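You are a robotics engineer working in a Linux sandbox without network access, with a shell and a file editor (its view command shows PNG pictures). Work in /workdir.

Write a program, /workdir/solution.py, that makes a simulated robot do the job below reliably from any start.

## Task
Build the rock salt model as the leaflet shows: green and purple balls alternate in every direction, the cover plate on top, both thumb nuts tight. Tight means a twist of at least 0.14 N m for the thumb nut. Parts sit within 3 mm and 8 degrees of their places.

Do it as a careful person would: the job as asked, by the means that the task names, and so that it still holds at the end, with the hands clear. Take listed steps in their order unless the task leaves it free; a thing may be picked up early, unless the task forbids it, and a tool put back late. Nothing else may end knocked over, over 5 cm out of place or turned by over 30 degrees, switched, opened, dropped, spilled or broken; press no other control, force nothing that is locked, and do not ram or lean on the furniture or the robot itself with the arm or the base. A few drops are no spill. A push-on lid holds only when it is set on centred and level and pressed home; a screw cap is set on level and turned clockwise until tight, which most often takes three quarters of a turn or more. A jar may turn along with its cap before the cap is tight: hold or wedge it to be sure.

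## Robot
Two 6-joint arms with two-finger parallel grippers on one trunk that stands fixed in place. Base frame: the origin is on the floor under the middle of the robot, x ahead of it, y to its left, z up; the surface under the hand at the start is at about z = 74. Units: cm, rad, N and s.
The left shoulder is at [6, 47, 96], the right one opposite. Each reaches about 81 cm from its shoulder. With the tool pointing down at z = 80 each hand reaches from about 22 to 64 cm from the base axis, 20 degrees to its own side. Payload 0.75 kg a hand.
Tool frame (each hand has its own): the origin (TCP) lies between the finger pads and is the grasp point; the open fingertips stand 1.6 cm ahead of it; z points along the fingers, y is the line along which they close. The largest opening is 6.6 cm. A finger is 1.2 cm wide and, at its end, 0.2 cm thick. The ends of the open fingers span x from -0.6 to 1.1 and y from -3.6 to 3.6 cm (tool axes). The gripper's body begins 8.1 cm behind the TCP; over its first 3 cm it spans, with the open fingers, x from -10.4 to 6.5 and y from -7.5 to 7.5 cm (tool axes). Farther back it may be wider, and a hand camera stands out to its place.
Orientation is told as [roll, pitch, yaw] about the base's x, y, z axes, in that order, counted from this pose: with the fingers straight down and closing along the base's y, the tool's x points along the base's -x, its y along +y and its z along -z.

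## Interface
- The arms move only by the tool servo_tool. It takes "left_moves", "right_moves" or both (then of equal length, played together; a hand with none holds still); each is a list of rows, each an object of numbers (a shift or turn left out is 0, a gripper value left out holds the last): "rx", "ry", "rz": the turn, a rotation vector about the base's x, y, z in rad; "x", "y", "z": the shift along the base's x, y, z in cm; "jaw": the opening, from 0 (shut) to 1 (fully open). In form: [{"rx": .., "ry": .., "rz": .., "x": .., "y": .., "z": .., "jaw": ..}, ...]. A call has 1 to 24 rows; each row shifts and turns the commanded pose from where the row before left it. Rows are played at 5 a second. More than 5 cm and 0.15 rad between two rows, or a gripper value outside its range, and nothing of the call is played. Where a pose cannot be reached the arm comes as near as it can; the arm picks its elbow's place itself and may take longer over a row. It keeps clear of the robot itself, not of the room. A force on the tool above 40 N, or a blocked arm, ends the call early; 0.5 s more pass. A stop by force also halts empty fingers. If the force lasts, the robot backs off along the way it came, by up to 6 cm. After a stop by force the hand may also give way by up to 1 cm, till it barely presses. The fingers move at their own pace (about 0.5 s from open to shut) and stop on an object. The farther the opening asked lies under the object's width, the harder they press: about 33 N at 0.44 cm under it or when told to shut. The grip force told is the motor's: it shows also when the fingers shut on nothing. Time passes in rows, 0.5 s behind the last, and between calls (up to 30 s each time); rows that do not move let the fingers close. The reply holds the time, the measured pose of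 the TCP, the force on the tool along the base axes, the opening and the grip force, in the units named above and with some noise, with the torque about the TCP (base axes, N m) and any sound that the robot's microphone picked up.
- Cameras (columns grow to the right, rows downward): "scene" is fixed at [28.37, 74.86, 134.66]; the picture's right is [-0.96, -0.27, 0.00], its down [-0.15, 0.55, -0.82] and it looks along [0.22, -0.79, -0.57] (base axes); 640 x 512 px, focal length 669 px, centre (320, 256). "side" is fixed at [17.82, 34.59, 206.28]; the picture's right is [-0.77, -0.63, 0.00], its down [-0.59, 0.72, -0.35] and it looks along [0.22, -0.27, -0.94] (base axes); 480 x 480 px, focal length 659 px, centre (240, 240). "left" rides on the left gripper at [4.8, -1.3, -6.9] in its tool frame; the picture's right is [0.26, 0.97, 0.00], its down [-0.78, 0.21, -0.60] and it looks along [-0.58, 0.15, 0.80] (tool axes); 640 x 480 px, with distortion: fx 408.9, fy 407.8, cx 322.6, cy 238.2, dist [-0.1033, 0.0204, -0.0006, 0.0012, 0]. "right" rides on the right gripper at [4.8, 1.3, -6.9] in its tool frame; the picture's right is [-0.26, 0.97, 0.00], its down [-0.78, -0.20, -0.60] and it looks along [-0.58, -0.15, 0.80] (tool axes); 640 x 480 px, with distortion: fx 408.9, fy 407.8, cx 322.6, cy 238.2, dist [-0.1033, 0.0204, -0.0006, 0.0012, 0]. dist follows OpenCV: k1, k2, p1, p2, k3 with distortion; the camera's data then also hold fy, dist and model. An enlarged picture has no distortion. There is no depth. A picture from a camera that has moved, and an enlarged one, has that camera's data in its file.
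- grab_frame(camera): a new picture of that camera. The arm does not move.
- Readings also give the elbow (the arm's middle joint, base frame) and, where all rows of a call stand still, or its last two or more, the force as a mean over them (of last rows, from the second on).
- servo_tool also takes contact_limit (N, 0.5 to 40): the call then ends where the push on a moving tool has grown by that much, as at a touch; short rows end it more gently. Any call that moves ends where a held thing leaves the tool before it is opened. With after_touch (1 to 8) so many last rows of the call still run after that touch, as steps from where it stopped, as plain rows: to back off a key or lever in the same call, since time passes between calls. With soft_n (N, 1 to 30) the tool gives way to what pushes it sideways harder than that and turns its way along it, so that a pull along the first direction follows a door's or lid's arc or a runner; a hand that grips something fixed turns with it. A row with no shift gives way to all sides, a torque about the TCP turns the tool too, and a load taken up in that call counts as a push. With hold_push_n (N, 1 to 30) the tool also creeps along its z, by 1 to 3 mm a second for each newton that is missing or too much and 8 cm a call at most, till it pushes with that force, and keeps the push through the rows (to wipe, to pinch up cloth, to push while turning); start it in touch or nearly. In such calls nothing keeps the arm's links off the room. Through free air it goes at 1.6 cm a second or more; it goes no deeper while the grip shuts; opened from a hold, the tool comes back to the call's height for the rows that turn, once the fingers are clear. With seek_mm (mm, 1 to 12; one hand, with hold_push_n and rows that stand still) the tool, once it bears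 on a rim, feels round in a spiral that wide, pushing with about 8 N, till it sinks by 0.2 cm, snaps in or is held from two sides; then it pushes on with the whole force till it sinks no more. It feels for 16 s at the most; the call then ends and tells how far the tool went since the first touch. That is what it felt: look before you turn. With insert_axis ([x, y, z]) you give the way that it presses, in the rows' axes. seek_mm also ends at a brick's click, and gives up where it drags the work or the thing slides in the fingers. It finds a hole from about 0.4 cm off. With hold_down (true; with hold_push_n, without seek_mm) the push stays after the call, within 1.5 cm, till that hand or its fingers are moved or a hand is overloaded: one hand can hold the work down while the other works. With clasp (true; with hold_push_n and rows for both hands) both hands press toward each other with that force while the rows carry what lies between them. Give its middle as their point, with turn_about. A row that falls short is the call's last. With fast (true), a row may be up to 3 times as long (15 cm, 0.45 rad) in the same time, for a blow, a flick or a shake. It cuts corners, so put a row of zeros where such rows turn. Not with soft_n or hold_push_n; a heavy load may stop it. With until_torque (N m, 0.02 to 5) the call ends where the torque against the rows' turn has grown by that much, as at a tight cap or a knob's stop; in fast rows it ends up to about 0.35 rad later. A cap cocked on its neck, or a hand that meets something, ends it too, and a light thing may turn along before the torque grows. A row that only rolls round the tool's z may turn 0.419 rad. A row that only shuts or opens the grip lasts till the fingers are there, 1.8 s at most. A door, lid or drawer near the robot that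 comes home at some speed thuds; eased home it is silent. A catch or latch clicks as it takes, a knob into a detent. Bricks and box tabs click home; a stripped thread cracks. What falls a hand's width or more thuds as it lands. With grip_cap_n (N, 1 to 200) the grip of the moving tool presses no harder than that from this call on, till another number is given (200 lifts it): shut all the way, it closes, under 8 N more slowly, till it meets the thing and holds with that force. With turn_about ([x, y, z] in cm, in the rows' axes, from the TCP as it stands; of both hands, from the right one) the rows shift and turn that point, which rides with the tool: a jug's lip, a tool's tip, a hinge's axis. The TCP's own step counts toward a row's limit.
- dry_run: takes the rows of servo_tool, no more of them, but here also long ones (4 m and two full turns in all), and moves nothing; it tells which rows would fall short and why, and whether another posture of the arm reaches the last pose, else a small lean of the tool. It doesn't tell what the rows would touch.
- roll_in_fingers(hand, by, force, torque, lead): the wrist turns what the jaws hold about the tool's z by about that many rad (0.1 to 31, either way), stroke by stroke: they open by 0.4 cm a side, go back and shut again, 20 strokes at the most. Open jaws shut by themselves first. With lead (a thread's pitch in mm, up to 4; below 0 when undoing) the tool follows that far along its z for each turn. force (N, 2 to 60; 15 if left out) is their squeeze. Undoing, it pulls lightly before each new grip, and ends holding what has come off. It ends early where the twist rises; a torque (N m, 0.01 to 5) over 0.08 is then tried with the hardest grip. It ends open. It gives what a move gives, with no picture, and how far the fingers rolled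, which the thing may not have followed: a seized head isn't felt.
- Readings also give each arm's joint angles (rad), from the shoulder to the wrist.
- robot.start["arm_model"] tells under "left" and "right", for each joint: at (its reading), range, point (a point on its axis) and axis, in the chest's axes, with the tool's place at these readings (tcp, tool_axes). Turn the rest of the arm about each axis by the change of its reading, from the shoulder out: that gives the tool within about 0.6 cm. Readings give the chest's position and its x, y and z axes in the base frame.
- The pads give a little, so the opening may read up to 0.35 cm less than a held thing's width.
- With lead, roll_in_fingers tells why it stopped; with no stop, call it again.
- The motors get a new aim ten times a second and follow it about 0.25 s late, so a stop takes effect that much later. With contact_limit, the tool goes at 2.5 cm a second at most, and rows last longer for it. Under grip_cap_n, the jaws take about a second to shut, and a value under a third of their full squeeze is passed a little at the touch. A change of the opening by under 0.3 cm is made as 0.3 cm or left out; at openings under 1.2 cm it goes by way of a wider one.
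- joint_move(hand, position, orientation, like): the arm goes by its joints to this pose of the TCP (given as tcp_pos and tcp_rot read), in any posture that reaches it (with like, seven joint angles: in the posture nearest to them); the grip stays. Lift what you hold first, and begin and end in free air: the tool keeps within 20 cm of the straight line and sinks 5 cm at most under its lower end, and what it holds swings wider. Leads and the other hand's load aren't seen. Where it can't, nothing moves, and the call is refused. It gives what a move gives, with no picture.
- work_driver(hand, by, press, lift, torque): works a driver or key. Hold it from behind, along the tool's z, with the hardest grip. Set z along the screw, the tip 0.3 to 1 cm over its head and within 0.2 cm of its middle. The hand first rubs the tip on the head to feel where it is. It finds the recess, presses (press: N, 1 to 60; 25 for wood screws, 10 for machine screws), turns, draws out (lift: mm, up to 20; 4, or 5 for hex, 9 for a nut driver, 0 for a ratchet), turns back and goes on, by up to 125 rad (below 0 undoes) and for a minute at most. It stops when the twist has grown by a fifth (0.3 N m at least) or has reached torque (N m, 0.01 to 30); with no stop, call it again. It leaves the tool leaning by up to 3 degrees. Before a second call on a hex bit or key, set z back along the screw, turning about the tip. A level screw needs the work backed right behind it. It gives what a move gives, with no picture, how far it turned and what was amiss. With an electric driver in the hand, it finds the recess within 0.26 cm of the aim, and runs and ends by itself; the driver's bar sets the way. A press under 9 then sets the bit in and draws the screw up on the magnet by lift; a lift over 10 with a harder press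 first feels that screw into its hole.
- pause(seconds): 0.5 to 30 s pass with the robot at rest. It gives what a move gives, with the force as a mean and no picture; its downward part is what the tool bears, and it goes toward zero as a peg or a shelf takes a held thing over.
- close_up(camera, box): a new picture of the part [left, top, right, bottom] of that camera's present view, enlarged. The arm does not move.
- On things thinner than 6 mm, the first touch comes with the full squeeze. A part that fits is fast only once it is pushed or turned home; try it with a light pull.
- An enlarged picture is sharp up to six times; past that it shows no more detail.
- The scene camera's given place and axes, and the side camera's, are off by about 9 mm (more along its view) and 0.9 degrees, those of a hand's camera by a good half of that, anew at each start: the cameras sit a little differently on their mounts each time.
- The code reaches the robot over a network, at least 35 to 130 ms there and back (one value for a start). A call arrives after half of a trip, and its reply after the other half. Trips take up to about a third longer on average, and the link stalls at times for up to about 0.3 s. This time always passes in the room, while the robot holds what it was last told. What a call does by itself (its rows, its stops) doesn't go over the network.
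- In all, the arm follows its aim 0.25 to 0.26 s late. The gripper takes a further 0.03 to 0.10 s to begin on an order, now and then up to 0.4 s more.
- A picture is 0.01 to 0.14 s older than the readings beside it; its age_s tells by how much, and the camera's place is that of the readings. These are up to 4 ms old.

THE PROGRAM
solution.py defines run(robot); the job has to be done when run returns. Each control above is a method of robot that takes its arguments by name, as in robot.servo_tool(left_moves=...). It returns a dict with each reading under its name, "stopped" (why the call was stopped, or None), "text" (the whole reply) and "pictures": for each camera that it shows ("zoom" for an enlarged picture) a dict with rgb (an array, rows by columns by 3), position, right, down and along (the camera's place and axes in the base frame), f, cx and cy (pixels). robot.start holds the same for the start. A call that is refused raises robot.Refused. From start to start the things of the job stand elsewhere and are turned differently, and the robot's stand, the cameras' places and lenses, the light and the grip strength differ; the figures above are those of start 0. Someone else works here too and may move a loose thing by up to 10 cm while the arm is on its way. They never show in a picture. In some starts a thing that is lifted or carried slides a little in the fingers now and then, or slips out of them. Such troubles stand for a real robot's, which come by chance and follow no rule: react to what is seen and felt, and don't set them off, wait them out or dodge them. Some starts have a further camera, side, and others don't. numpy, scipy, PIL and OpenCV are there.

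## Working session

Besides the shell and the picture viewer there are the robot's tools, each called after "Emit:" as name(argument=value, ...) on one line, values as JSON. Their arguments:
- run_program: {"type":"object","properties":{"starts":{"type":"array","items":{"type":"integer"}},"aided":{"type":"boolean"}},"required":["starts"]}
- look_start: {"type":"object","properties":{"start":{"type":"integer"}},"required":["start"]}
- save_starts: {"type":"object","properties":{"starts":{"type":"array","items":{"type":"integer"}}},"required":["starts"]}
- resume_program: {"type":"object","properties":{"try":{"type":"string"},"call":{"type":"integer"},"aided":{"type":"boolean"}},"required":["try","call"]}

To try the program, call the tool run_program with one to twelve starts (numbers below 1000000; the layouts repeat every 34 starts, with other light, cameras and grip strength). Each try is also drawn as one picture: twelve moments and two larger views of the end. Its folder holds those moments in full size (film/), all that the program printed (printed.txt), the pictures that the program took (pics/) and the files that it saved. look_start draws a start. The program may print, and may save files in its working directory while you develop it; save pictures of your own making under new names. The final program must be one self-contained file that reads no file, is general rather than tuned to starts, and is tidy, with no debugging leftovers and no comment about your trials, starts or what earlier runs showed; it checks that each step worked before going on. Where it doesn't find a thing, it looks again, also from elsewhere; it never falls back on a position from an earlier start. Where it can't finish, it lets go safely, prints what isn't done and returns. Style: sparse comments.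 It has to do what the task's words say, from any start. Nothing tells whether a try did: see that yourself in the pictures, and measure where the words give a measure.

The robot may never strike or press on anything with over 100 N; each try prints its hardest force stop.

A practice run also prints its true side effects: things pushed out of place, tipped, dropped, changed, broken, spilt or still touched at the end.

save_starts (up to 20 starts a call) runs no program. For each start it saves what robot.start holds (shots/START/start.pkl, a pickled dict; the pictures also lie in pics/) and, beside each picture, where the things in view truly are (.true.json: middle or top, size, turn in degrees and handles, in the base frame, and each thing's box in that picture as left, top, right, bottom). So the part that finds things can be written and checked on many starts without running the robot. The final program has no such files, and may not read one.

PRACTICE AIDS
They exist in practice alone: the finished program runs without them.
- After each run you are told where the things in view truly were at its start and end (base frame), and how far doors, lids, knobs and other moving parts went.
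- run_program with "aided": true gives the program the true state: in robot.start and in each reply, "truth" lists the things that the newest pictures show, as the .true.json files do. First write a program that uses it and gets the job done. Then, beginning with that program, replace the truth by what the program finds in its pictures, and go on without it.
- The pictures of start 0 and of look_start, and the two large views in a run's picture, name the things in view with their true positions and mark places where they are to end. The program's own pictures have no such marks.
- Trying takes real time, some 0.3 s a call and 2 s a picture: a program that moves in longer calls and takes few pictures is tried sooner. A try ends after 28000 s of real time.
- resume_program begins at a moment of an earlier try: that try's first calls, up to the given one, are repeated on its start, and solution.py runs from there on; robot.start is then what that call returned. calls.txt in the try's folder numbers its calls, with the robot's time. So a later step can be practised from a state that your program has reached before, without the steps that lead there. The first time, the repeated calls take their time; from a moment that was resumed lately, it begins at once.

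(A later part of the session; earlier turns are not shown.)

Emit:
run_program(starts=[302,305,308,311,314,320,323,326], aided=true)

```text
start 302: the program ran to its end; ended at 1518 s after 1065 calls; force stops 0; side effects: none; picture: runs/050_start302/film.png
truly, at the start (base frame, cm): sodium ball middle [43.5, -17.9, 76.3], turned -73.0 degrees; sodium ball middle [39.3, -25.4, 76.3], turned -73.0 degrees; chloride ball middle [45.2, -23.6, 77.2], turned -73.0 degrees; chloride ball middle [41.7, -12.1, 77.2], turned -73.0 degrees; sodium ball middle [35.8, -13.9, 76.3], turned -73.0 degrees; sodium ball middle [56.3, 15.1, 76.3], turned -111.0 degrees; chloride ball middle [37.6, -19.7, 77.2], turned -73.0 degrees; chloride ball middle [58.4, 20.7, 77.2], turned -111.0 degrees; sodium ball middle [50.5, 17.3, 76.3], turned -111.0 degrees; sodium ball middle [52.6, 22.9, 76.3], turned -111.0 degrees; chloride ball middle [60.6, 26.3, 77.2], turned -111.0 degrees; chloride ball middle [54.8, 28.5, 77.2], turned -111.0 degrees; cover plate middle [62.2, -18.2, 76.0], turned -89.0 degrees; thumb nut middle [62.1, -11.9, 75.5], turned 91.0 degrees; thumb nut middle [62.3, -24.6, 75.5], turned 91.0 degrees; peg board middle [40.5, -18.8, 75.1], turned -73.0 degrees
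truly, at the end (base frame, cm): sodium ball middle [53.2, -0.7, 83.9], turned -31.0 degrees; sodium ball middle [53.2, -0.6, 77.8], turned -33.0 degrees; chloride ball middle [53.2, -0.7, 80.8], turned -19.0 degrees; chloride ball middle [49.8, -0.7, 83.9], turned -28.0 degrees; sodium ball middle [49.8, -0.7, 80.9], turned -30.0 degrees; sodium ball middle [49.8, 2.7, 83.9], turned -146.0 degrees; chloride ball middle [49.8, -0.7, 77.8], turned -28.0 degrees; chloride ball middle [53.1, 2.7, 83.9], turned -156.0 degrees; sodium ball middle [53.1, 2.7, 80.9], turned -154.0 degrees; sodium ball middle [49.9, 2.7, 77.8], turned -155.0 degrees; chloride ball middle [49.9, 2.7, 80.8], turned -157.0 degrees; chloride ball middle [53.2, 2.7, 77.8], turned -154.0 degrees; cover plate middle [51.5, 1.0, 86.4], turned 1.0 degrees; thumb nut middle [30.9, -12.8, 75.1], turned -144.0 degrees; thumb nut middle [53.2, 2.7, 87.9], turned -124.0 degrees; peg board middle [55.0, 21.9, 75.1], turned -111.0 degrees
Not done: 1 thumb nuts not tight. Reason: no thumb nut can be found within reach and set on its rod.

start 305: the program ran to its end; ended at 1146 s after 732 calls; force stops 0; side effects: none; picture: runs/050_start305/film.png
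truly, at the start (base frame, cm): sodium ball middle [56.0, -22.1, 76.3], turned -77.0 degrees; sodium ball middle [51.4, -29.3, 76.3], turned -77.0 degrees; chloride ball middle [57.4, -27.9, 77.2], turned -77.0 degrees; chloride ball middle [54.7, -16.2, 77.2], turned -77.0 degrees; sodium ball middle [48.6, -17.7, 76.3], turned -77.0 degrees; sodium ball middle [52.0, 16.0, 76.3], turned -112.0 degrees; chloride ball middle [50.0, -23.5, 77.2], turned -77.0 degrees; chloride ball middle [54.2, 21.6, 77.2], turned -112.0 degrees; sodium ball middle [46.3, 18.3, 76.3], turned -112.0 degrees; sodium ball middle [48.5, 23.8, 76.3], turned -112.0 degrees; chloride ball middle [56.5, 27.1, 77.2], turned -112.0 degrees; chloride ball middle [50.7, 29.4, 77.2], turned -112.0 degrees; cover plate middle [67.1, -21.1, 76.0], turned -99.0 degrees; thumb nut middle [68.1, -14.8, 75.5], turned 81.0 degrees; thumb nut middle [66.2, -27.5, 75.5], turned 81.0 degrees; lattice stand middle [51.5, 1.0, 80.9], turned -90.0 degrees
truly, at the end (base frame, cm): sodium ball middle [53.2, -0.7, 83.9], turned -32.0 degrees; sodium ball middle [53.2, -0.6, 77.8], turned -24.0 degrees; chloride ball middle [53.2, -0.6, 80.8], turned -33.0 degrees; chloride ball middle [49.8, -0.7, 83.9], turned -30.0 degrees; sodium ball middle [49.8, -0.6, 80.9], turned -31.0 degrees; sodium ball middle [49.8, 2.7, 83.9], turned -156.0 degrees; chloride ball middle [49.8, -0.7, 77.8], turned -30.0 degrees; chloride ball middle [53.2, 2.6, 83.9], turned -154.0 degrees; sodium ball middle [53.1, 2.7, 80.9], turned -154.0 degrees; sodium ball middle [49.8, 2.6, 77.8], turned -154.0 degrees; chloride ball middle [49.9, 2.6, 80.8], turned -157.0 degrees; chloride ball middle [53.2, 2.6, 77.8], turned -163.0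 degrees; cover plate middle [51.4, 0.9, 86.3], turned 0.0 degrees; thumb nut middle [53.2, 2.7, 87.9], turned -36.0 degrees; thumb nut middle [27.5, -12.5, 75.1], turned 86.0 degrees; peg board middle [51.0, 22.6, 75.1], turned -112.0 degrees
Not done: 1 thumb nuts not tight. Reason: no thumb nut can be found within reach and set on its rod.

start 308: the program ran to its end; ended at 295 s after 211 calls; force stops 0; side effects: none; picture: runs/050_start308/film.png
truly, at the start (base frame, cm): sodium ball middle [52.9, -20.7, 76.3], turned -75.0 degrees; sodium ball middle [48.4, -28.1, 76.3], turned -75.0 degrees; chloride ball middle [54.4, -26.5, 77.2], turned -75.0 degrees; chloride ball middle [51.3, -14.9, 77.2], turned -75.0 degrees; sodium ball middle [45.3, -16.6, 76.3], turned -75.0 degrees; sodium ball middle [51.9, 13.9, 76.3], turned -81.0 degrees; chloride ball middle [46.9, -22.3, 77.2], turned -75.0 degrees; chloride ball middle [51.1, 19.9, 77.2], turned -81.0 degrees; sodium ball middle [45.8, 13.0, 76.3], turned -81.0 degrees; sodium ball middle [44.9, 18.9, 76.3], turned -81.0 degrees; chloride ball middle [50.2, 25.8, 77.2], turned -81.0 degrees; chloride ball middle [44.0, 24.9, 77.2], turned -81.0 degrees; cover plate middle [64.8, -23.7, 76.0], turned -87.0 degrees; thumb nut middle [64.4, -17.3, 75.5], turned 93.0 degrees; thumb nut middle [65.2, -30.1, 75.5], turned 93.0 degrees; peg board middle [49.9, -21.5, 75.1], turned -75.0 degrees
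truly, at the end (base frame, cm): sodium ball middle [52.9, -20.7, 76.3], turned -75.0 degrees; sodium ball middle [53.2, -0.7, 77.8], turned -29.0 degrees; chloride ball middle [54.4, -26.5, 77.2], turned -75.0 degrees; chloride ball middle [51.3, -15.0, 77.2], turned -75.0 degrees; sodium ball middle [45.3, -16.6, 76.3], turned -75.0 degrees; sodium ball middle [51.9, 14.0, 76.3], turned -82.0 degrees; chloride ball middle [46.9, -22.4, 77.2], turned -75.0 degrees; chloride ball middle [51.0, 19.9, 77.2], turned -82.0 degrees; sodium ball middle [45.7, 13.1, 76.3], turned -82.0 degrees; sodium ball middle [49.8, 2.7, 77.8], turned -136.0 degrees; chloride ball middle [50.1, 25.8, 77.2], turned -82.0 degrees; chloride ball middle [44.0, 25.0, 77.2], turned -82.0 degrees; cover plate middle [64.8, -23.7, 76.0], turned -87.0 degrees; thumb nut middle [64.4, -17.3, 75.5], turned 93.0 degrees; thumb nut middle [65.2, -30.1, 75.5], turned 93.0 degrees; peg board middle [49.9, -21.6, 75.1], turned -75.0 degrees
Not done: 10 balls not on their rods, 1 cover plate not on top, 2 thumb nuts not tight. Reason: a green ball isn't on its rod.

start 311: the program ran to its end; ended at 1733 s after 1246 calls; force stops 0; side effects: none; picture: runs/050_start311/film.png
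truly, at the start (base frame, cm): sodium ball middle [50.2, -21.1, 76.3], turned -87.0 degrees; sodium ball middle [44.3, -27.5, 76.3], turned -87.0 degrees; chloride ball middle [50.5, -27.1, 77.2], turned -87.0 degrees; chloride ball middle [49.9, -15.2, 77.2], turned -87.0 degrees; sodium ball middle [43.7, -15.5, 76.3], turned -87.0 degrees; sodium ball middle [56.2, 20.2, 76.3], turned -80.0 degrees; chloride ball middle [44.0, -21.5, 77.2], turned -87.0 degrees; chloride ball middle [55.2, 26.1, 77.2], turned -80.0 degrees; sodium ball middle [50.1, 19.1, 76.3], turned -80.0 degrees; sodium ball middle [49.1, 25.0, 76.3], turned -80.0 degrees; chloride ball middle [54.1, 32.0, 77.2], turned -80.0 degrees; chloride ball middle [48.0, 30.9, 77.2], turned -80.0 degrees; cover plate middle [62.9, -20.5, 76.0], turned -67.0 degrees; thumb nut middle [60.4, -14.6, 75.5], turned 113.0 degrees; thumb nut middle [65.5, -26.3, 75.5], turned 113.0 degrees; wash bottle middle [47.5, -40.0, 78.2], turned -99.0 degrees
truly, at the end (base frame, cm): sodium ball middle [52.6, -1.1, 83.9], turned -43.0 degrees; sodium ball middle [52.6, -1.0, 77.8], turned -39.0 degrees; chloride ball middle [52.6, -1.1, 80.8], turned -40.0 degrees; chloride ball middle [49.3, -0.9, 83.9], turned -46.0 degrees; sodium ball middle [49.2, -0.8, 80.9], turned -47.0 degrees; sodium ball middle [49.5, 2.5, 83.9], turned -132.0 degrees; chloride ball middle [49.2, -0.8, 77.8], turned -46.0 degrees; chloride ball middle [52.9, 2.2, 83.9], turned -129.0 degrees; sodium ball middle [52.9, 2.2, 80.9], turned -137.0 degrees; sodium ball middle [49.6, 2.5, 77.8], turned -132.0 degrees; chloride ball middle [49.6, 2.5, 80.8], turned -132.0 degrees; chloride ball middle [52.9, 2.3, 77.8], turned -138.0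 degrees; cover plate middle [51.1, 0.7, 86.3], turned -4.0 degrees; thumb nut middle [58.7, -6.0, 74.7], turned 48.0 degrees; thumb nut middle [52.9, 2.2, 87.9], turned 161.0 degrees; peg board middle [51.5, 26.1, 75.1], turned -81.0 degrees
Not done: 1 thumb nuts not tight. Reason: no thumb nut can be found within reach and set on its rod.

start 314: the program ran to its end; ended at 874 s after 565 calls; force stops 0; side effects: none; picture: runs/050_start314/film.png
truly, at the start (base frame, cm): sodium ball middle [47.2, -21.2, 76.3], turned -63.0 degrees; sodium ball middle [44.4, -29.3, 76.3], turned -63.0 degrees; chloride ball middle [50.0, -26.5, 77.2], turned -63.0 degrees; chloride ball middle [44.5, -15.8, 77.2], turned -63.0 degrees; sodium ball middle [39.0, -18.6, 76.3], turned -63.0 degrees; sodium ball middle [48.7, 15.3, 76.3], turned -126.0 degrees; chloride ball middle [41.7, -24.0, 77.2], turned -63.0 degrees; chloride ball middle [52.3, 20.1, 77.2], turned -126.0 degrees; sodium ball middle [43.7, 18.9, 76.3], turned -126.0 degrees; sodium ball middle [47.2, 23.7, 76.3], turned -126.0 degrees; chloride ball middle [55.8, 25.0, 77.2], turned -126.0 degrees; chloride ball middle [50.7, 28.6, 77.2], turned -126.0 degrees; cover plate middle [59.8, -26.0, 76.0], turned -96.0 degrees; thumb nut middle [60.6, -19.6, 75.5], turned 84.0 degrees; thumb nut middle [59.1, -32.3, 75.5], turned 84.0 degrees; lattice stand middle [51.5, 1.0, 80.9], turned -90.0 degrees
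truly, at the end (base frame, cm): sodium ball middle [53.2, -0.7, 83.9], turned -24.0 degrees; sodium ball middle [53.1, -0.6, 77.8], turned -12.0 degrees; chloride ball middle [53.2, -0.7, 80.8], turned -23.0 degrees; chloride ball middle [49.8, -0.7, 83.9], turned -21.0 degrees; sodium ball middle [49.8, -0.7, 80.9], turned -31.0 degrees; sodium ball middle [49.8, 2.7, 83.9], turned -171.0 degrees; chloride ball middle [49.9, -0.6, 77.8], turned -18.0 degrees; chloride ball middle [49.9, 2.7, 80.8], turned -170.0 degrees; sodium ball middle [49.9, 2.7, 77.8], turned 180.0 degrees; sodium ball middle [53.1, 2.7, 80.9], turned 177.0 degrees; chloride ball middle [53.1, 2.7, 83.9], turned -168.0 degrees; chloride ball middle [53.1, 2.7, 77.8], turned -179.0 degrees; cover plate middle [51.5, 1.0, 86.3], turned 0.0 degrees; thumb nut middle [53.2, 2.7, 87.9], turned -37.0 degrees; thumb nut middle [22.0, 12.6, 75.1], turned 97.0 degrees; peg board middle [49.6, 22.3, 75.1], turned -127.0 degrees
Not done: 1 thumb nuts not tight. Reason: no thumb nut can be found within reach and set on its rod.

start 320: the program ran to its end; ended at 909 s after 603 calls; force stops 0; side effects: none; picture: runs/050_start320/film.png
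truly, at the start (base frame, cm): sodium ball middle [50.4, -20.9, 76.3], turned -89.0 degrees; sodium ball middle [44.3, -26.9, 76.3], turned -89.0 degrees; chloride ball middle [50.5, -26.9, 77.2], turned -89.0 degrees; chloride ball middle [50.3, -14.9, 77.2], turned -89.0 degrees; sodium ball middle [44.1, -14.9, 76.3], turned -89.0 degrees; sodium ball middle [49.7, 18.6, 76.3], turned -112.0 degrees; chloride ball middle [44.2, -20.9, 77.2], turned -89.0 degrees; chloride ball middle [52.0, 24.2, 77.2], turned -112.0 degrees; sodium ball middle [44.0, 21.0, 76.3], turned -112.0 degrees; sodium ball middle [46.2, 26.5, 76.3], turned -112.0 degrees; chloride ball middle [54.2, 29.8, 77.2], turned -112.0 degrees; chloride ball middle [48.5, 32.1, 77.2], turned -112.0 degrees; cover plate middle [63.8, -21.7, 76.0], turned -75.0 degrees; thumb nut middle [62.2, -15.5, 75.5], turned 105.0 degrees; thumb nut middle [65.5, -27.8, 75.5], turned 105.0 degrees; peg board middle [47.3, -20.9, 75.1], turned -89.0 degrees
truly, at the end (base frame, cm): sodium ball middle [53.1, -0.7, 83.9], turned -47.0 degrees; sodium ball middle [53.2, -0.6, 77.8], turned -36.0 degrees; chloride ball middle [53.2, -0.6, 80.8], turned -34.0 degrees; chloride ball middle [49.8, -0.7, 83.9], turned -44.0 degrees; sodium ball middle [49.8, -0.6, 80.9], turned -46.0 degrees; sodium ball middle [49.8, 2.7, 83.9], turned -157.0 degrees; chloride ball middle [49.8, -0.7, 77.8], turned -43.0 degrees; chloride ball middle [53.1, 2.7, 83.9], turned -151.0 degrees; sodium ball middle [53.2, 2.7, 80.9], turned -154.0 degrees; sodium ball middle [49.8, 2.7, 77.8], turned -156.0 degrees; chloride ball middle [49.8, 2.7, 80.8], turned -157.0 degrees; chloride ball middle [53.1, 2.7, 77.8], turned -165.0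 degrees; cover plate middle [51.5, 1.0, 86.3], turned 0.0 degrees; thumb nut middle [49.8, -0.7, 87.9], turned 110.0 degrees; thumb nut middle [53.2, 2.7, 87.9], turned -13.0 degrees; peg board middle [48.9, 25.4, 75.1], turned -112.0 degrees
The rock salt model is built.

start 323: the program ran to its end; ended at 1010 s after 652 calls; force stops 0; side effects: none; picture: runs/050_start323/film.png
truly, at the start (base frame, cm): sodium ball middle [48.7, -21.2, 76.3], turned -71.0 degrees; sodium ball middle [44.8, -28.9, 76.3], turned -71.0 degrees; chloride ball middle [50.7, -26.9, 77.2], turned -71.0 degrees; chloride ball middle [46.8, -15.5, 77.2], turned -71.0 degrees; sodium ball middle [40.9, -17.6, 76.3], turned -71.0 degrees; sodium ball middle [47.8, 20.2, 76.3], turned -59.0 degrees; chloride ball middle [42.9, -23.2, 77.2], turned -71.0 degrees; chloride ball middle [44.7, 25.4, 77.2], turned -59.0 degrees; sodium ball middle [42.5, 17.0, 76.3], turned -59.0 degrees; sodium ball middle [39.4, 22.2, 76.3], turned -59.0 degrees; chloride ball middle [41.6, 30.5, 77.2], turned -59.0 degrees; chloride ball middle [36.3, 27.3, 77.2], turned -59.0 degrees; cover plate middle [62.4, -16.7, 76.0], turned -85.0 degrees; thumb nut middle [61.8, -10.3, 75.5], turned 95.0 degrees; thumb nut middle [62.9, -23.0, 75.5], turned 95.0 degrees; peg board middle [45.8, -22.2, 75.1], turned -71.0 degrees
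truly, at the end (base frame, cm): sodium ball middle [53.2, -0.7, 83.9], turned -20.0 degrees; sodium ball middle [53.2, -0.6, 77.8], turned -20.0 degrees; chloride ball middle [53.2, -0.7, 80.8], turned -17.0 degrees; chloride ball middle [49.8, -0.7, 83.9], turned -25.0 degrees; sodium ball middle [49.8, -0.7, 80.9], turned -21.0 degrees; sodium ball middle [49.8, 2.6, 83.9], turned -105.0 degrees; chloride ball middle [49.8, -0.6, 77.8], turned -24.0 degrees; chloride ball middle [53.1, 2.7, 83.9], turned -103.0 degrees; sodium ball middle [53.1, 2.6, 80.9], turned -114.0 degrees; sodium ball middle [49.8, 2.7, 77.8], turned -105.0 degrees; chloride ball middle [49.9, 2.7, 80.8], turned -113.0 degrees; chloride ball middle [53.1, 2.7, 77.8], turned -102.0 degrees; cover plate middle [51.5, 1.0, 86.3], turned 0.0 degrees; thumb nut middle [53.2, 2.7, 87.9], turned -27.0 degrees; thumb nut middle [49.8, -0.7, 87.9], turned 123.0 degrees; peg board middle [42.1, 24.1, 75.1], turned -59.0 degrees
The rock salt model is built.

start 326: the program ran to its end; ended at 1559 s after 1056 calls; force stops 0; side effects: none; picture: runs/050_start326/film.png
truly, at the start (base frame, cm): sodium ball middle [48.6, -22.7, 76.3], turned -82.0 degrees; sodium ball middle [43.3, -29.6, 76.3], turned -82.0 degrees; chloride ball middle [49.4, -28.7, 77.2], turned -82.0 degrees; chloride ball middle [47.7, -16.8, 77.2], turned -82.0 degrees; sodium ball middle [41.6, -17.7, 76.3], turned -82.0 degrees; sodium ball middle [46.7, 14.0, 76.3], turned -86.0 degrees; chloride ball middle [42.4, -23.6, 77.2], turned -82.0 degrees; chloride ball middle [46.3, 20.0, 77.2], turned -86.0 degrees; sodium ball middle [40.5, 13.6, 76.3], turned -86.0 degrees; sodium ball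 middle [40.1, 19.6, 76.3], turned -86.0 degrees; chloride ball middle [46.0, 26.0, 77.2], turned -86.0 degrees; chloride ball middle [39.8, 25.6, 77.2], turned -86.0 degrees; cover plate middle [58.2, -17.2, 76.0], turned -91.0 degrees; thumb nut middle [58.3, -10.8, 75.5], turned 89.0 degrees; thumb nut middle [58.1, -23.6, 75.5], turned 89.0 degrees; peg board middle [45.5, -23.2, 75.1], turned -82.0 degrees
truly, at the end (base frame, cm): sodium ball middle [53.2, -0.6, 83.9], turned -34.0 degrees; sodium ball middle [53.2, -0.7, 77.8], turned -25.0 degrees; chloride ball middle [53.2, -0.6, 80.8], turned -29.0 degrees; chloride ball middle [49.8, -0.7, 83.9], turned -36.0 degrees; sodium ball middle [49.8, -0.6, 80.9], turned -30.0 degrees; sodium ball middle [49.8, 2.6, 83.9], turned -134.0 degrees; chloride ball middle [49.8, -0.7, 77.8], turned -37.0 degrees; chloride ball middle [53.2, 2.7, 83.9], turned -131.0 degrees; sodium ball middle [53.2, 2.7, 80.9], turned -129.0 degrees; sodium ball middle [49.9, 2.7, 77.8], turned -127.0 degrees; chloride ball middle [49.9, 2.7, 80.8], turned -131.0 degrees; chloride ball middle [53.1, 2.7, 77.8], turned -130.0 degrees; cover plate middle [51.5, 1.0, 86.3], turned 0.0 degrees; thumb nut middle [58.9, -4.9, 74.7], turned 104.0 degrees; thumb nut middle [31.7, 13.3, 74.7], turned -20.0 degrees; peg board middle [42.9, 19.9, 75.1], turned -88.0 degrees
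Not done: 2 thumb nuts not tight. Reason: no thumb nut can be found within reach and set on its rod.
```

```bash
cd /workdir; ls; cat build.sh; wc -l src/*.py; ls runs | tail -30
```

```text
__pycache__
build.sh
dev
pics
runs
shots
solution.py
src
start0
#!/bin/bash
# usage: build.sh [dev files...]
cd /workdir; cat src/*.py "$@" > solution.py; python3 -m py_compile solution.py && echo built $(wc -l < solution.py) lines
  246 src/10_arm.py
   74 src/20_view.py
  229 src/25_things.py
   76 src/30_balls.py
  285 src/40_hand.py
  625 src/50_job.py
 1535 total
048_start207
048_start209
048_start211
048_start213
048_start216
048_start219
048_start222
048_start225
048_start228
048_start231
049_start205
049_start222
049_start302
049_start305
049_start308
049_start311
049_start314
049_start317
049_start320
049_start323
049_start326
049_start329
050_start302
050_start305
050_start308
050_start311
050_start314
050_start320
050_start323
050_start326
```

```bash
cd /workdir; cat src/10_arm.py src/20_view.py
```

```text
"""Builds the rock salt model: twelve balls, the cover plate and two thumb nuts. Units: cm, rad, N."""
import contextlib
import itertools

import cv2
import numpy as np
from scipy.spatial.transform import Rotation

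DEG = np.pi / 180
UP = np.array([0., 0., 1.])
TOOL_DOWN = np.diag([-1., 1., -1.])
MAX_GAP = 6.6


class Failed(Exception):
    pass


def unit(v):
    v = np.asarray(v, float)
    return v / (np.linalg.norm(v, axis=-1, keepdims=True) + 1e-12)


def norm(v):
    return np.linalg.norm(v, axis=-1)


def rot(vector):
    return Rotation.from_rotvec(vector).as_matrix()


def rotvec(matrix):
    return Rotation.from_matrix(matrix).as_rotvec()


def wrap(angle, period=2 * np.pi):
    return (angle + period / 2) % period - period / 2


def heading(azimuth):
    return np.array([np.cos(azimuth), np.sin(azimuth), 0.])


def attitude(azimuth, tilt):
    """Tool axes with a level closing line and the fingers leaning from straight down toward azimuth."""
    return rot(UP * azimuth) @ rot([0, -tilt, 0]) @ TOOL_DOWN


def eased(count):
    """Shares of a way that is begun and ended gently."""
    return (1 - np.cos(np.linspace(0, np.pi, count + 1)[1:])) / 2


def apply(matrix, vector):
    return (matrix @ vector[..., None])[..., 0]


def solve(residuals, x, robust, rounds=12):
    """Least squares in which the first `robust` residuals may be outliers."""
    for turn in range(rounds):
        r = residuals(x)
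        J = np.array([residuals(x + step) - r for step in np.eye(len(x)) * 1e-5]).T / 1e-5
        weights = np.ones(len(r))
        scale = max(1.5, 2 * np.median(np.abs(r[:robust]))) * max(1, 4 - turn)
        weights[:robust] = 1 / (1 + (r[:robust] / scale) ** 2)
        step = np.linalg.solve(J.T @ (J * weights[:, None]), J.T @ (weights * r))
        x = x - step
        if turn > 2 and np.abs(J @ step).max() < .05:
            break
    return x


class Arm:
    """One arm. Poses are true ones: the joint readings corrected by the calibration `cal`."""

    JOINTS = [0, 1, 3, 4, 5, 6]
    SLACK = np.array([4.5, 14, 8, 3.5, 2.5, 3.5]) * 1e-3
    RUN_UP = np.array([5, 8, 9, 12, 12, 14]) * 1e-3
    # joint offsets, sag of three joints, shift and lean of the base, shift and turn of the camera
    CAL_SIGMA = np.r_[[.03] * 3, [.05] * 3, .012, .006, .004, [.3] * 3, [.003] * 2, [.6] * 3, [.008] * 3]

    def __init__(self, robot, side):
        self.robot, self.side = robot, side
        start = robot.start
        model = start["arm_model"][side]
        chest, origin = np.array(start["chest axes"]).T, np.array(start["chest position"])
        self.zero = np.array(model["at"])[self.JOINTS]
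        self.limits = np.array(model["range"])[self.JOINTS]
        self.axes = unit(np.array(model["axis"])[self.JOINTS] @ chest.T)
        self.points = np.array(model["point"])[self.JOINTS] @ chest.T + origin
        self.home = chest @ model["tcp"] + origin, rot(rotvec(chest @ np.array(model["tool_axes"]).T))
        self.shoulder = self.points[1]
        self.sign = np.sign(self.shoulder[1])
        self.cal = np.zeros(len(self.CAL_SIGMA))
        self.drag = np.zeros(6)
        self.read(start)
        self.goal = self.q
        camera = View(start["pictures"][side])
        p, R = self.forward(self.q)
        self.mount = R.T @ (camera.p - p), R.T @ camera.R

    def forward(self, q, jacobian=False):
        q = np.asarray(q, float)
        R, t = np.eye(3), np.zeros(3)
        axes, points = [], []
        for i, (axis, point) in enumerate(zip(self.axes, self.points)):
            axes.append(R @ axis)
            points.append(R @ point + t)
            turn = rot((q[..., i] - self.zero[i])[..., None] * axis)
            t = t + apply(R, point - turn @ point)
            R = R @ turn
        p, R = R @ self.home[0] + t, R @ self.home[1]
        if not jacobian:
            return p, R
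        return p, R, np.r_[np.cross(axes, p - np.array(points)).T, np.array(axes).T]

    def true(self, q, cal=None):
        cal = self.cal if cal is None else cal
        q = np.asarray(q, float)
        pitch = np.cumsum(q[..., [1, 2, 4]], axis=-1)
        sag = np.zeros_like(q)
        sag[..., 4] = np.cos(pitch[..., 2] - 1.57)
        sag[..., 2] = .8 * np.cos(pitch[..., 1] - 1.57) + .3 * sag[..., 4]
        sag[..., 1] = .5 * np.sin(pitch[..., 0] + .2) + .6 * sag[..., 2]
        p, R = self.forward(q + cal[:6] + sag * [0, cal[6], cal[7], 0, cal[8], 0])
        lean = rot(np.r_[cal[12:14], 0])
        return (p - self.shoulder) @ lean.T + self.shoulder + cal[9:12], lean @ R

    def eye(self, cal=None):
        """The hand camera's place and axes in the tool frame."""
        cal = self.cal if cal is None else cal
        return self.mount[0] + cal[14:17], self.mount[1] @ rot(cal[17:20])

    def inverse(self, p, R, q=None, model=None):
        q = np.array(self.q if q is None else q)
        for _ in range(40):
            at, axes = (model or self.true)(q)
            J = self.forward(q, True)[2] * np.array([1, 1, 1, 20, 20, 20])[:, None]
            miss = np.r_[p - at, 20 * rotvec(R @ axes.T)]
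            if norm(miss) < 2e-3:
                break
            step = np.linalg.solve(J.T @ J + .02 * np.eye(6), J.T @ miss)
            q += step * min(1, .3 / (np.abs(step).max() + 1e-12))
        return q

    def stretch(self, p, R):
        return norm(p - 20 * R[:, 2] - self.shoulder)

    def within_reach(self, p, R):
        while self.stretch(p, R) > 58:
            p = p + .3 * unit(self.shoulder - p + 20 * R[:, 2])
        return p

    def bearing(self, p):
        return np.arctan2(p[1] - self.shoulder[1], p[0] - self.shoulder[0])

    def read(self, reply):
        side = self.side
        self.reply = reply
        R = Rotation.from_euler("xyz", reply[side + "_tcp_rot"]).as_matrix() @ TOOL_DOWN
        joints = np.array(reply[side + "_joint angles"])[self.JOINTS]
        self.q = self.inverse(np.array(reply[side + "_tcp_pos"]), R, joints, self.forward)
        self.gap = reply[side + "_finger_gap"]
        self.force, self.torque = np.array(reply[side + "_contact_force"]), np.array(reply[side + "_ft_torque"])

    def pose(self):
        return self.true(self.q)

    def learn(self, share):
        """Has the next move make up for this share of the last one's miss."""
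        self.goal = self.goal + share * (self.q - self.goal)

    def follow(self, path, gap=None, hold=False, learn=1.):
        """Moves along the joint readings `path`, each aim ahead by its joint's dead band. Returns why it stopped."""
        self.learn(learn)
        aims, last = [self.goal + self.drag], self.goal
        for q in path:
            moves = (np.abs(q - last) > 1.5e-3) & (not hold)
            self.drag = np.where(moves, np.sign(q - last) * self.SLACK, self.drag)
            last = np.where(moves, q, last)
            aims.append(q + self.drag)
        self.goal = path[-1]
        p, R = self.forward(np.array(aims))
        rows = []
        for i in range(len(path)):
            step = np.r_[p[i + 1] - p[i], rotvec(R[i + 1] @ R[i].T)]
            parts = int(max(norm(step[:3]) / 4.9, norm(step[3:]) / .147)) + 1
            rows += [dict(zip(("x", "y", "z", "rx", "ry", "rz"), (step / parts).tolist())) for _ in range(parts)]
        if gap is not None:
            rows[0]["jaw"] = float(np.clip(gap / MAX_GAP, 0, 1))
        for i in range(0, len(rows), 24):
            self.read(self.robot.servo_tool(**{self.side + "_moves": rows[i:i + 24]}))
            if self.reply["stopped"]:
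                self.goal, self.drag = self.q, np.zeros(6)
                return self.reply["stopped"]

    def jaws(self, gap, force=None):
        options = {"grip_cap_n": force} if force else {}
        rows = [{"jaw": float(np.clip(gap / MAX_GAP, 0, 1))}]
        self.read(self.robot.servo_tool(**{self.side + "_moves": rows}, **options))

    def posture(self, p, R):
        """Joint readings for a pose, with the wrist bent forward."""
        azimuth = self.bearing(p - 20 * R[:, 2])
        waist = self.zero[0] + self.axes[0, 2] * (azimuth - self.bearing(self.home[0]))
        wrist = self.inverse(p - 20 * R[:, 2] - 20 * UP, attitude(azimuth, 0), [waist, .5, 1.6, 0, 1, 0])
        forearm = self.true(wrist * [1, 1, 1, 0, 0, 0])[1]
        bend = forearm.T @ R[:, 2]
        roll = np.arctan2(-bend[1], bend[0]) * np.sign(self.axes[3] @ (self.points[4] - self.points[2]))
        q = self.inverse(p, R, np.r_[wrist[:3], -roll, np.arccos(min(bend[2], 1)), roll])
        q[[3, 5]] = wrap(q[[3, 5]])
        return q

    def line(self, p, R, start=None, pace=3.):
        """Joint readings along a straight move that eases in and out. The wrist's joints turn evenly."""
        q = first = self.q if start is None else start
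        last = self.posture(p, R)
        p0, R0 = self.true(first)
        rows = max(norm(p - p0) / pace, norm(rotvec(R @ R0.T)) / .13, np.abs(last - first).max() / .2)
        path = []
        for t in eased(int(1.4 * rows) + 2):
            q = first + t * (last - first)
            for _ in range(3):
                J = self.forward(q, True)[2][:3, :3]
                q[:3] += np.linalg.solve(J.T @ J + .1 * np.eye(3), J.T @ (p0 + t * (p - p0) - self.true(q)[0]))
            path.append(q)
        return path

    def move(self, p, R=None, pace=3.):
        R = self.pose()[1] if R is None else R
        return self.follow(self.line(self.within_reach(p, R), R, pace=pace))

    def line_up(self, grip, goal, R, tolerance, tries=8):
        """Brings the tool's point `grip` to `goal`, every joint arriving the way it goes on when the tool sinks."""
        q = self.posture(goal - R @ grip, R)
        way = np.where(self.posture(goal - R @ grip - UP, R) - q > -1e-3, 1, -1)
        for attempt in range(tries):
            run_up = [q - way * self.RUN_UP * share for share in (1, 1, 1, .6, .25, 0)]
            self.follow(run_up, learn=(1, .8, .5)[min(attempt, 2)])
            p, axes = self.pose()
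            if norm((p + axes @ grip - goal) * [1, 1, .4]) < tolerance:
                break

    def sink(self, depth, pace=.6):
        p, R = self.pose()
        return self.follow(self.line(p - UP * depth, R, pace=pace), hold=True)


class View:
    """A picture with its camera's lens, place `p` and axes `R`."""

    def __init__(self, picture):
        self.image = np.asarray(picture["rgb"], np.float32)
        self.height, self.width = self.image.shape[:2]
        self.f = picture["f"]
        self.lens = np.array([[self.f, 0, picture["cx"] - .5],
                              [0, picture.get("fy", self.f), picture["cy"] - .5], [0, 0, 1]])
        self.dist = np.array(picture.get("dist", np.zeros(5)), float)
        self.p = np.array(picture["position"], float)
        self.R = rot(rotvec(np.c_[picture["right"], picture["down"], picture["along"]]))

    def rays(self, pixels):
        flat = cv2.undistortPointsIter(np.asarray(pixels, float).reshape(-1, 1, 2), self.lens, self.dist,
                                       None, None, (3, 20, 1e-7)).reshape(-1, 2)
        return unit(np.c_[flat, np.ones(len(flat))])

    def pixels(self, local):
        """Pixels of points in the camera's frame."""
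        depth = np.maximum(local[..., 2], 1e-3)
        x, y = local[..., 0] / depth, local[..., 1] / depth
        k1, k2, p1, p2, k3 = self.dist
        r = np.minimum(x * x + y * y, 2.)
        gain = 1 + r * (k1 + r * (k2 + r * k3))
        u = x * gain + 2 * p1 * x * y + p2 * (r + 2 * x * x)
        v = y * gain + p1 * (r + 2 * y * y) + 2 * p2 * x * y
        return np.stack([self.lens[0, 0] * u + self.lens[0, 2], self.lens[1, 1] * v + self.lens[1, 2]], -1)

    def local(self, points):
        return (np.asarray(points, float) - self.p) @ self.R

    def project(self, points):
        return self.pixels(self.local(points))

    def inside(self, pixels, margin=2):
        u, v = pixels[..., 0], pixels[..., 1]
        return (u > margin) & (v > margin) & (u < self.width - 1 - margin) & (v < self.height - 1 - margin)

    def sample(self, pixels, image=None):
        image = self.image if image is None else image
        grid = np.clip(pixels, -9, 9999).astype(np.float32).reshape(-1, pixels.shape[-2], 2)
        values = cv2.remap(image, grid, None, cv2.INTER_LINEAR, borderMode=cv2.BORDER_REPLICATE)
        return values.reshape(pixels.shape[:-1] + image.shape[2:])

    def across(self, local, tangents):
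        """Pixels of edge points and the direction across each edge."""
        pixels = self.pixels(local)
        along = unit(self.pixels(local + .01 * tangents) - pixels)
        return pixels, along[..., ::-1] * [-1, 1]

    def step(self, pixels, normals, width):
        """Change of the log colour across edges."""
        return np.log((self.sample(pixels + width * normals) + 15) / (self.sample(pixels - width * normals) + 15))

    def snap(self, pixels, normals, reach, rising=False):
        """How far along its normal the strongest edge lies from each pixel, and whether there is one."""
        offsets = np.arange(-reach - 1.5, reach + 1.51, .5)
        lines = pixels + offsets[:, None, None] * normals
        profile = sum(self.sample(lines + k * normals[:, ::-1] * [1, -1]) for k in (-1, 0, 1)) / 3
        slope = profile[2:] - profile[:-2]
        slope = np.maximum(slope.mean(-1), 0) if rising else norm(slope) / 1.7
        offsets = offsets[1:-1, None]
        best = (slope * (1 - .4 * (offsets / (reach + 1)) ** 2)).argmax(0)
        peak = slope[best, np.arange(len(best))]
        weights = np.maximum(slope - .6 * peak, 0) * (np.abs(offsets - offsets[best, 0]) <= 2)
        shift = (weights * offsets).sum(0) / (weights.sum(0) + 1e-9)
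        return shift, (peak > 2.5) & (np.abs(shift) < reach) & self.inside(lines[0]) & self.inside(lines[-1])

    def planes(self, pixels, normals):
        """Normals of the planes through the camera that hold the edges at these pixels."""
        return unit(np.cross(self.rays(pixels), self.rays(pixels + normals[:, ::-1] * [1, -1])))
```

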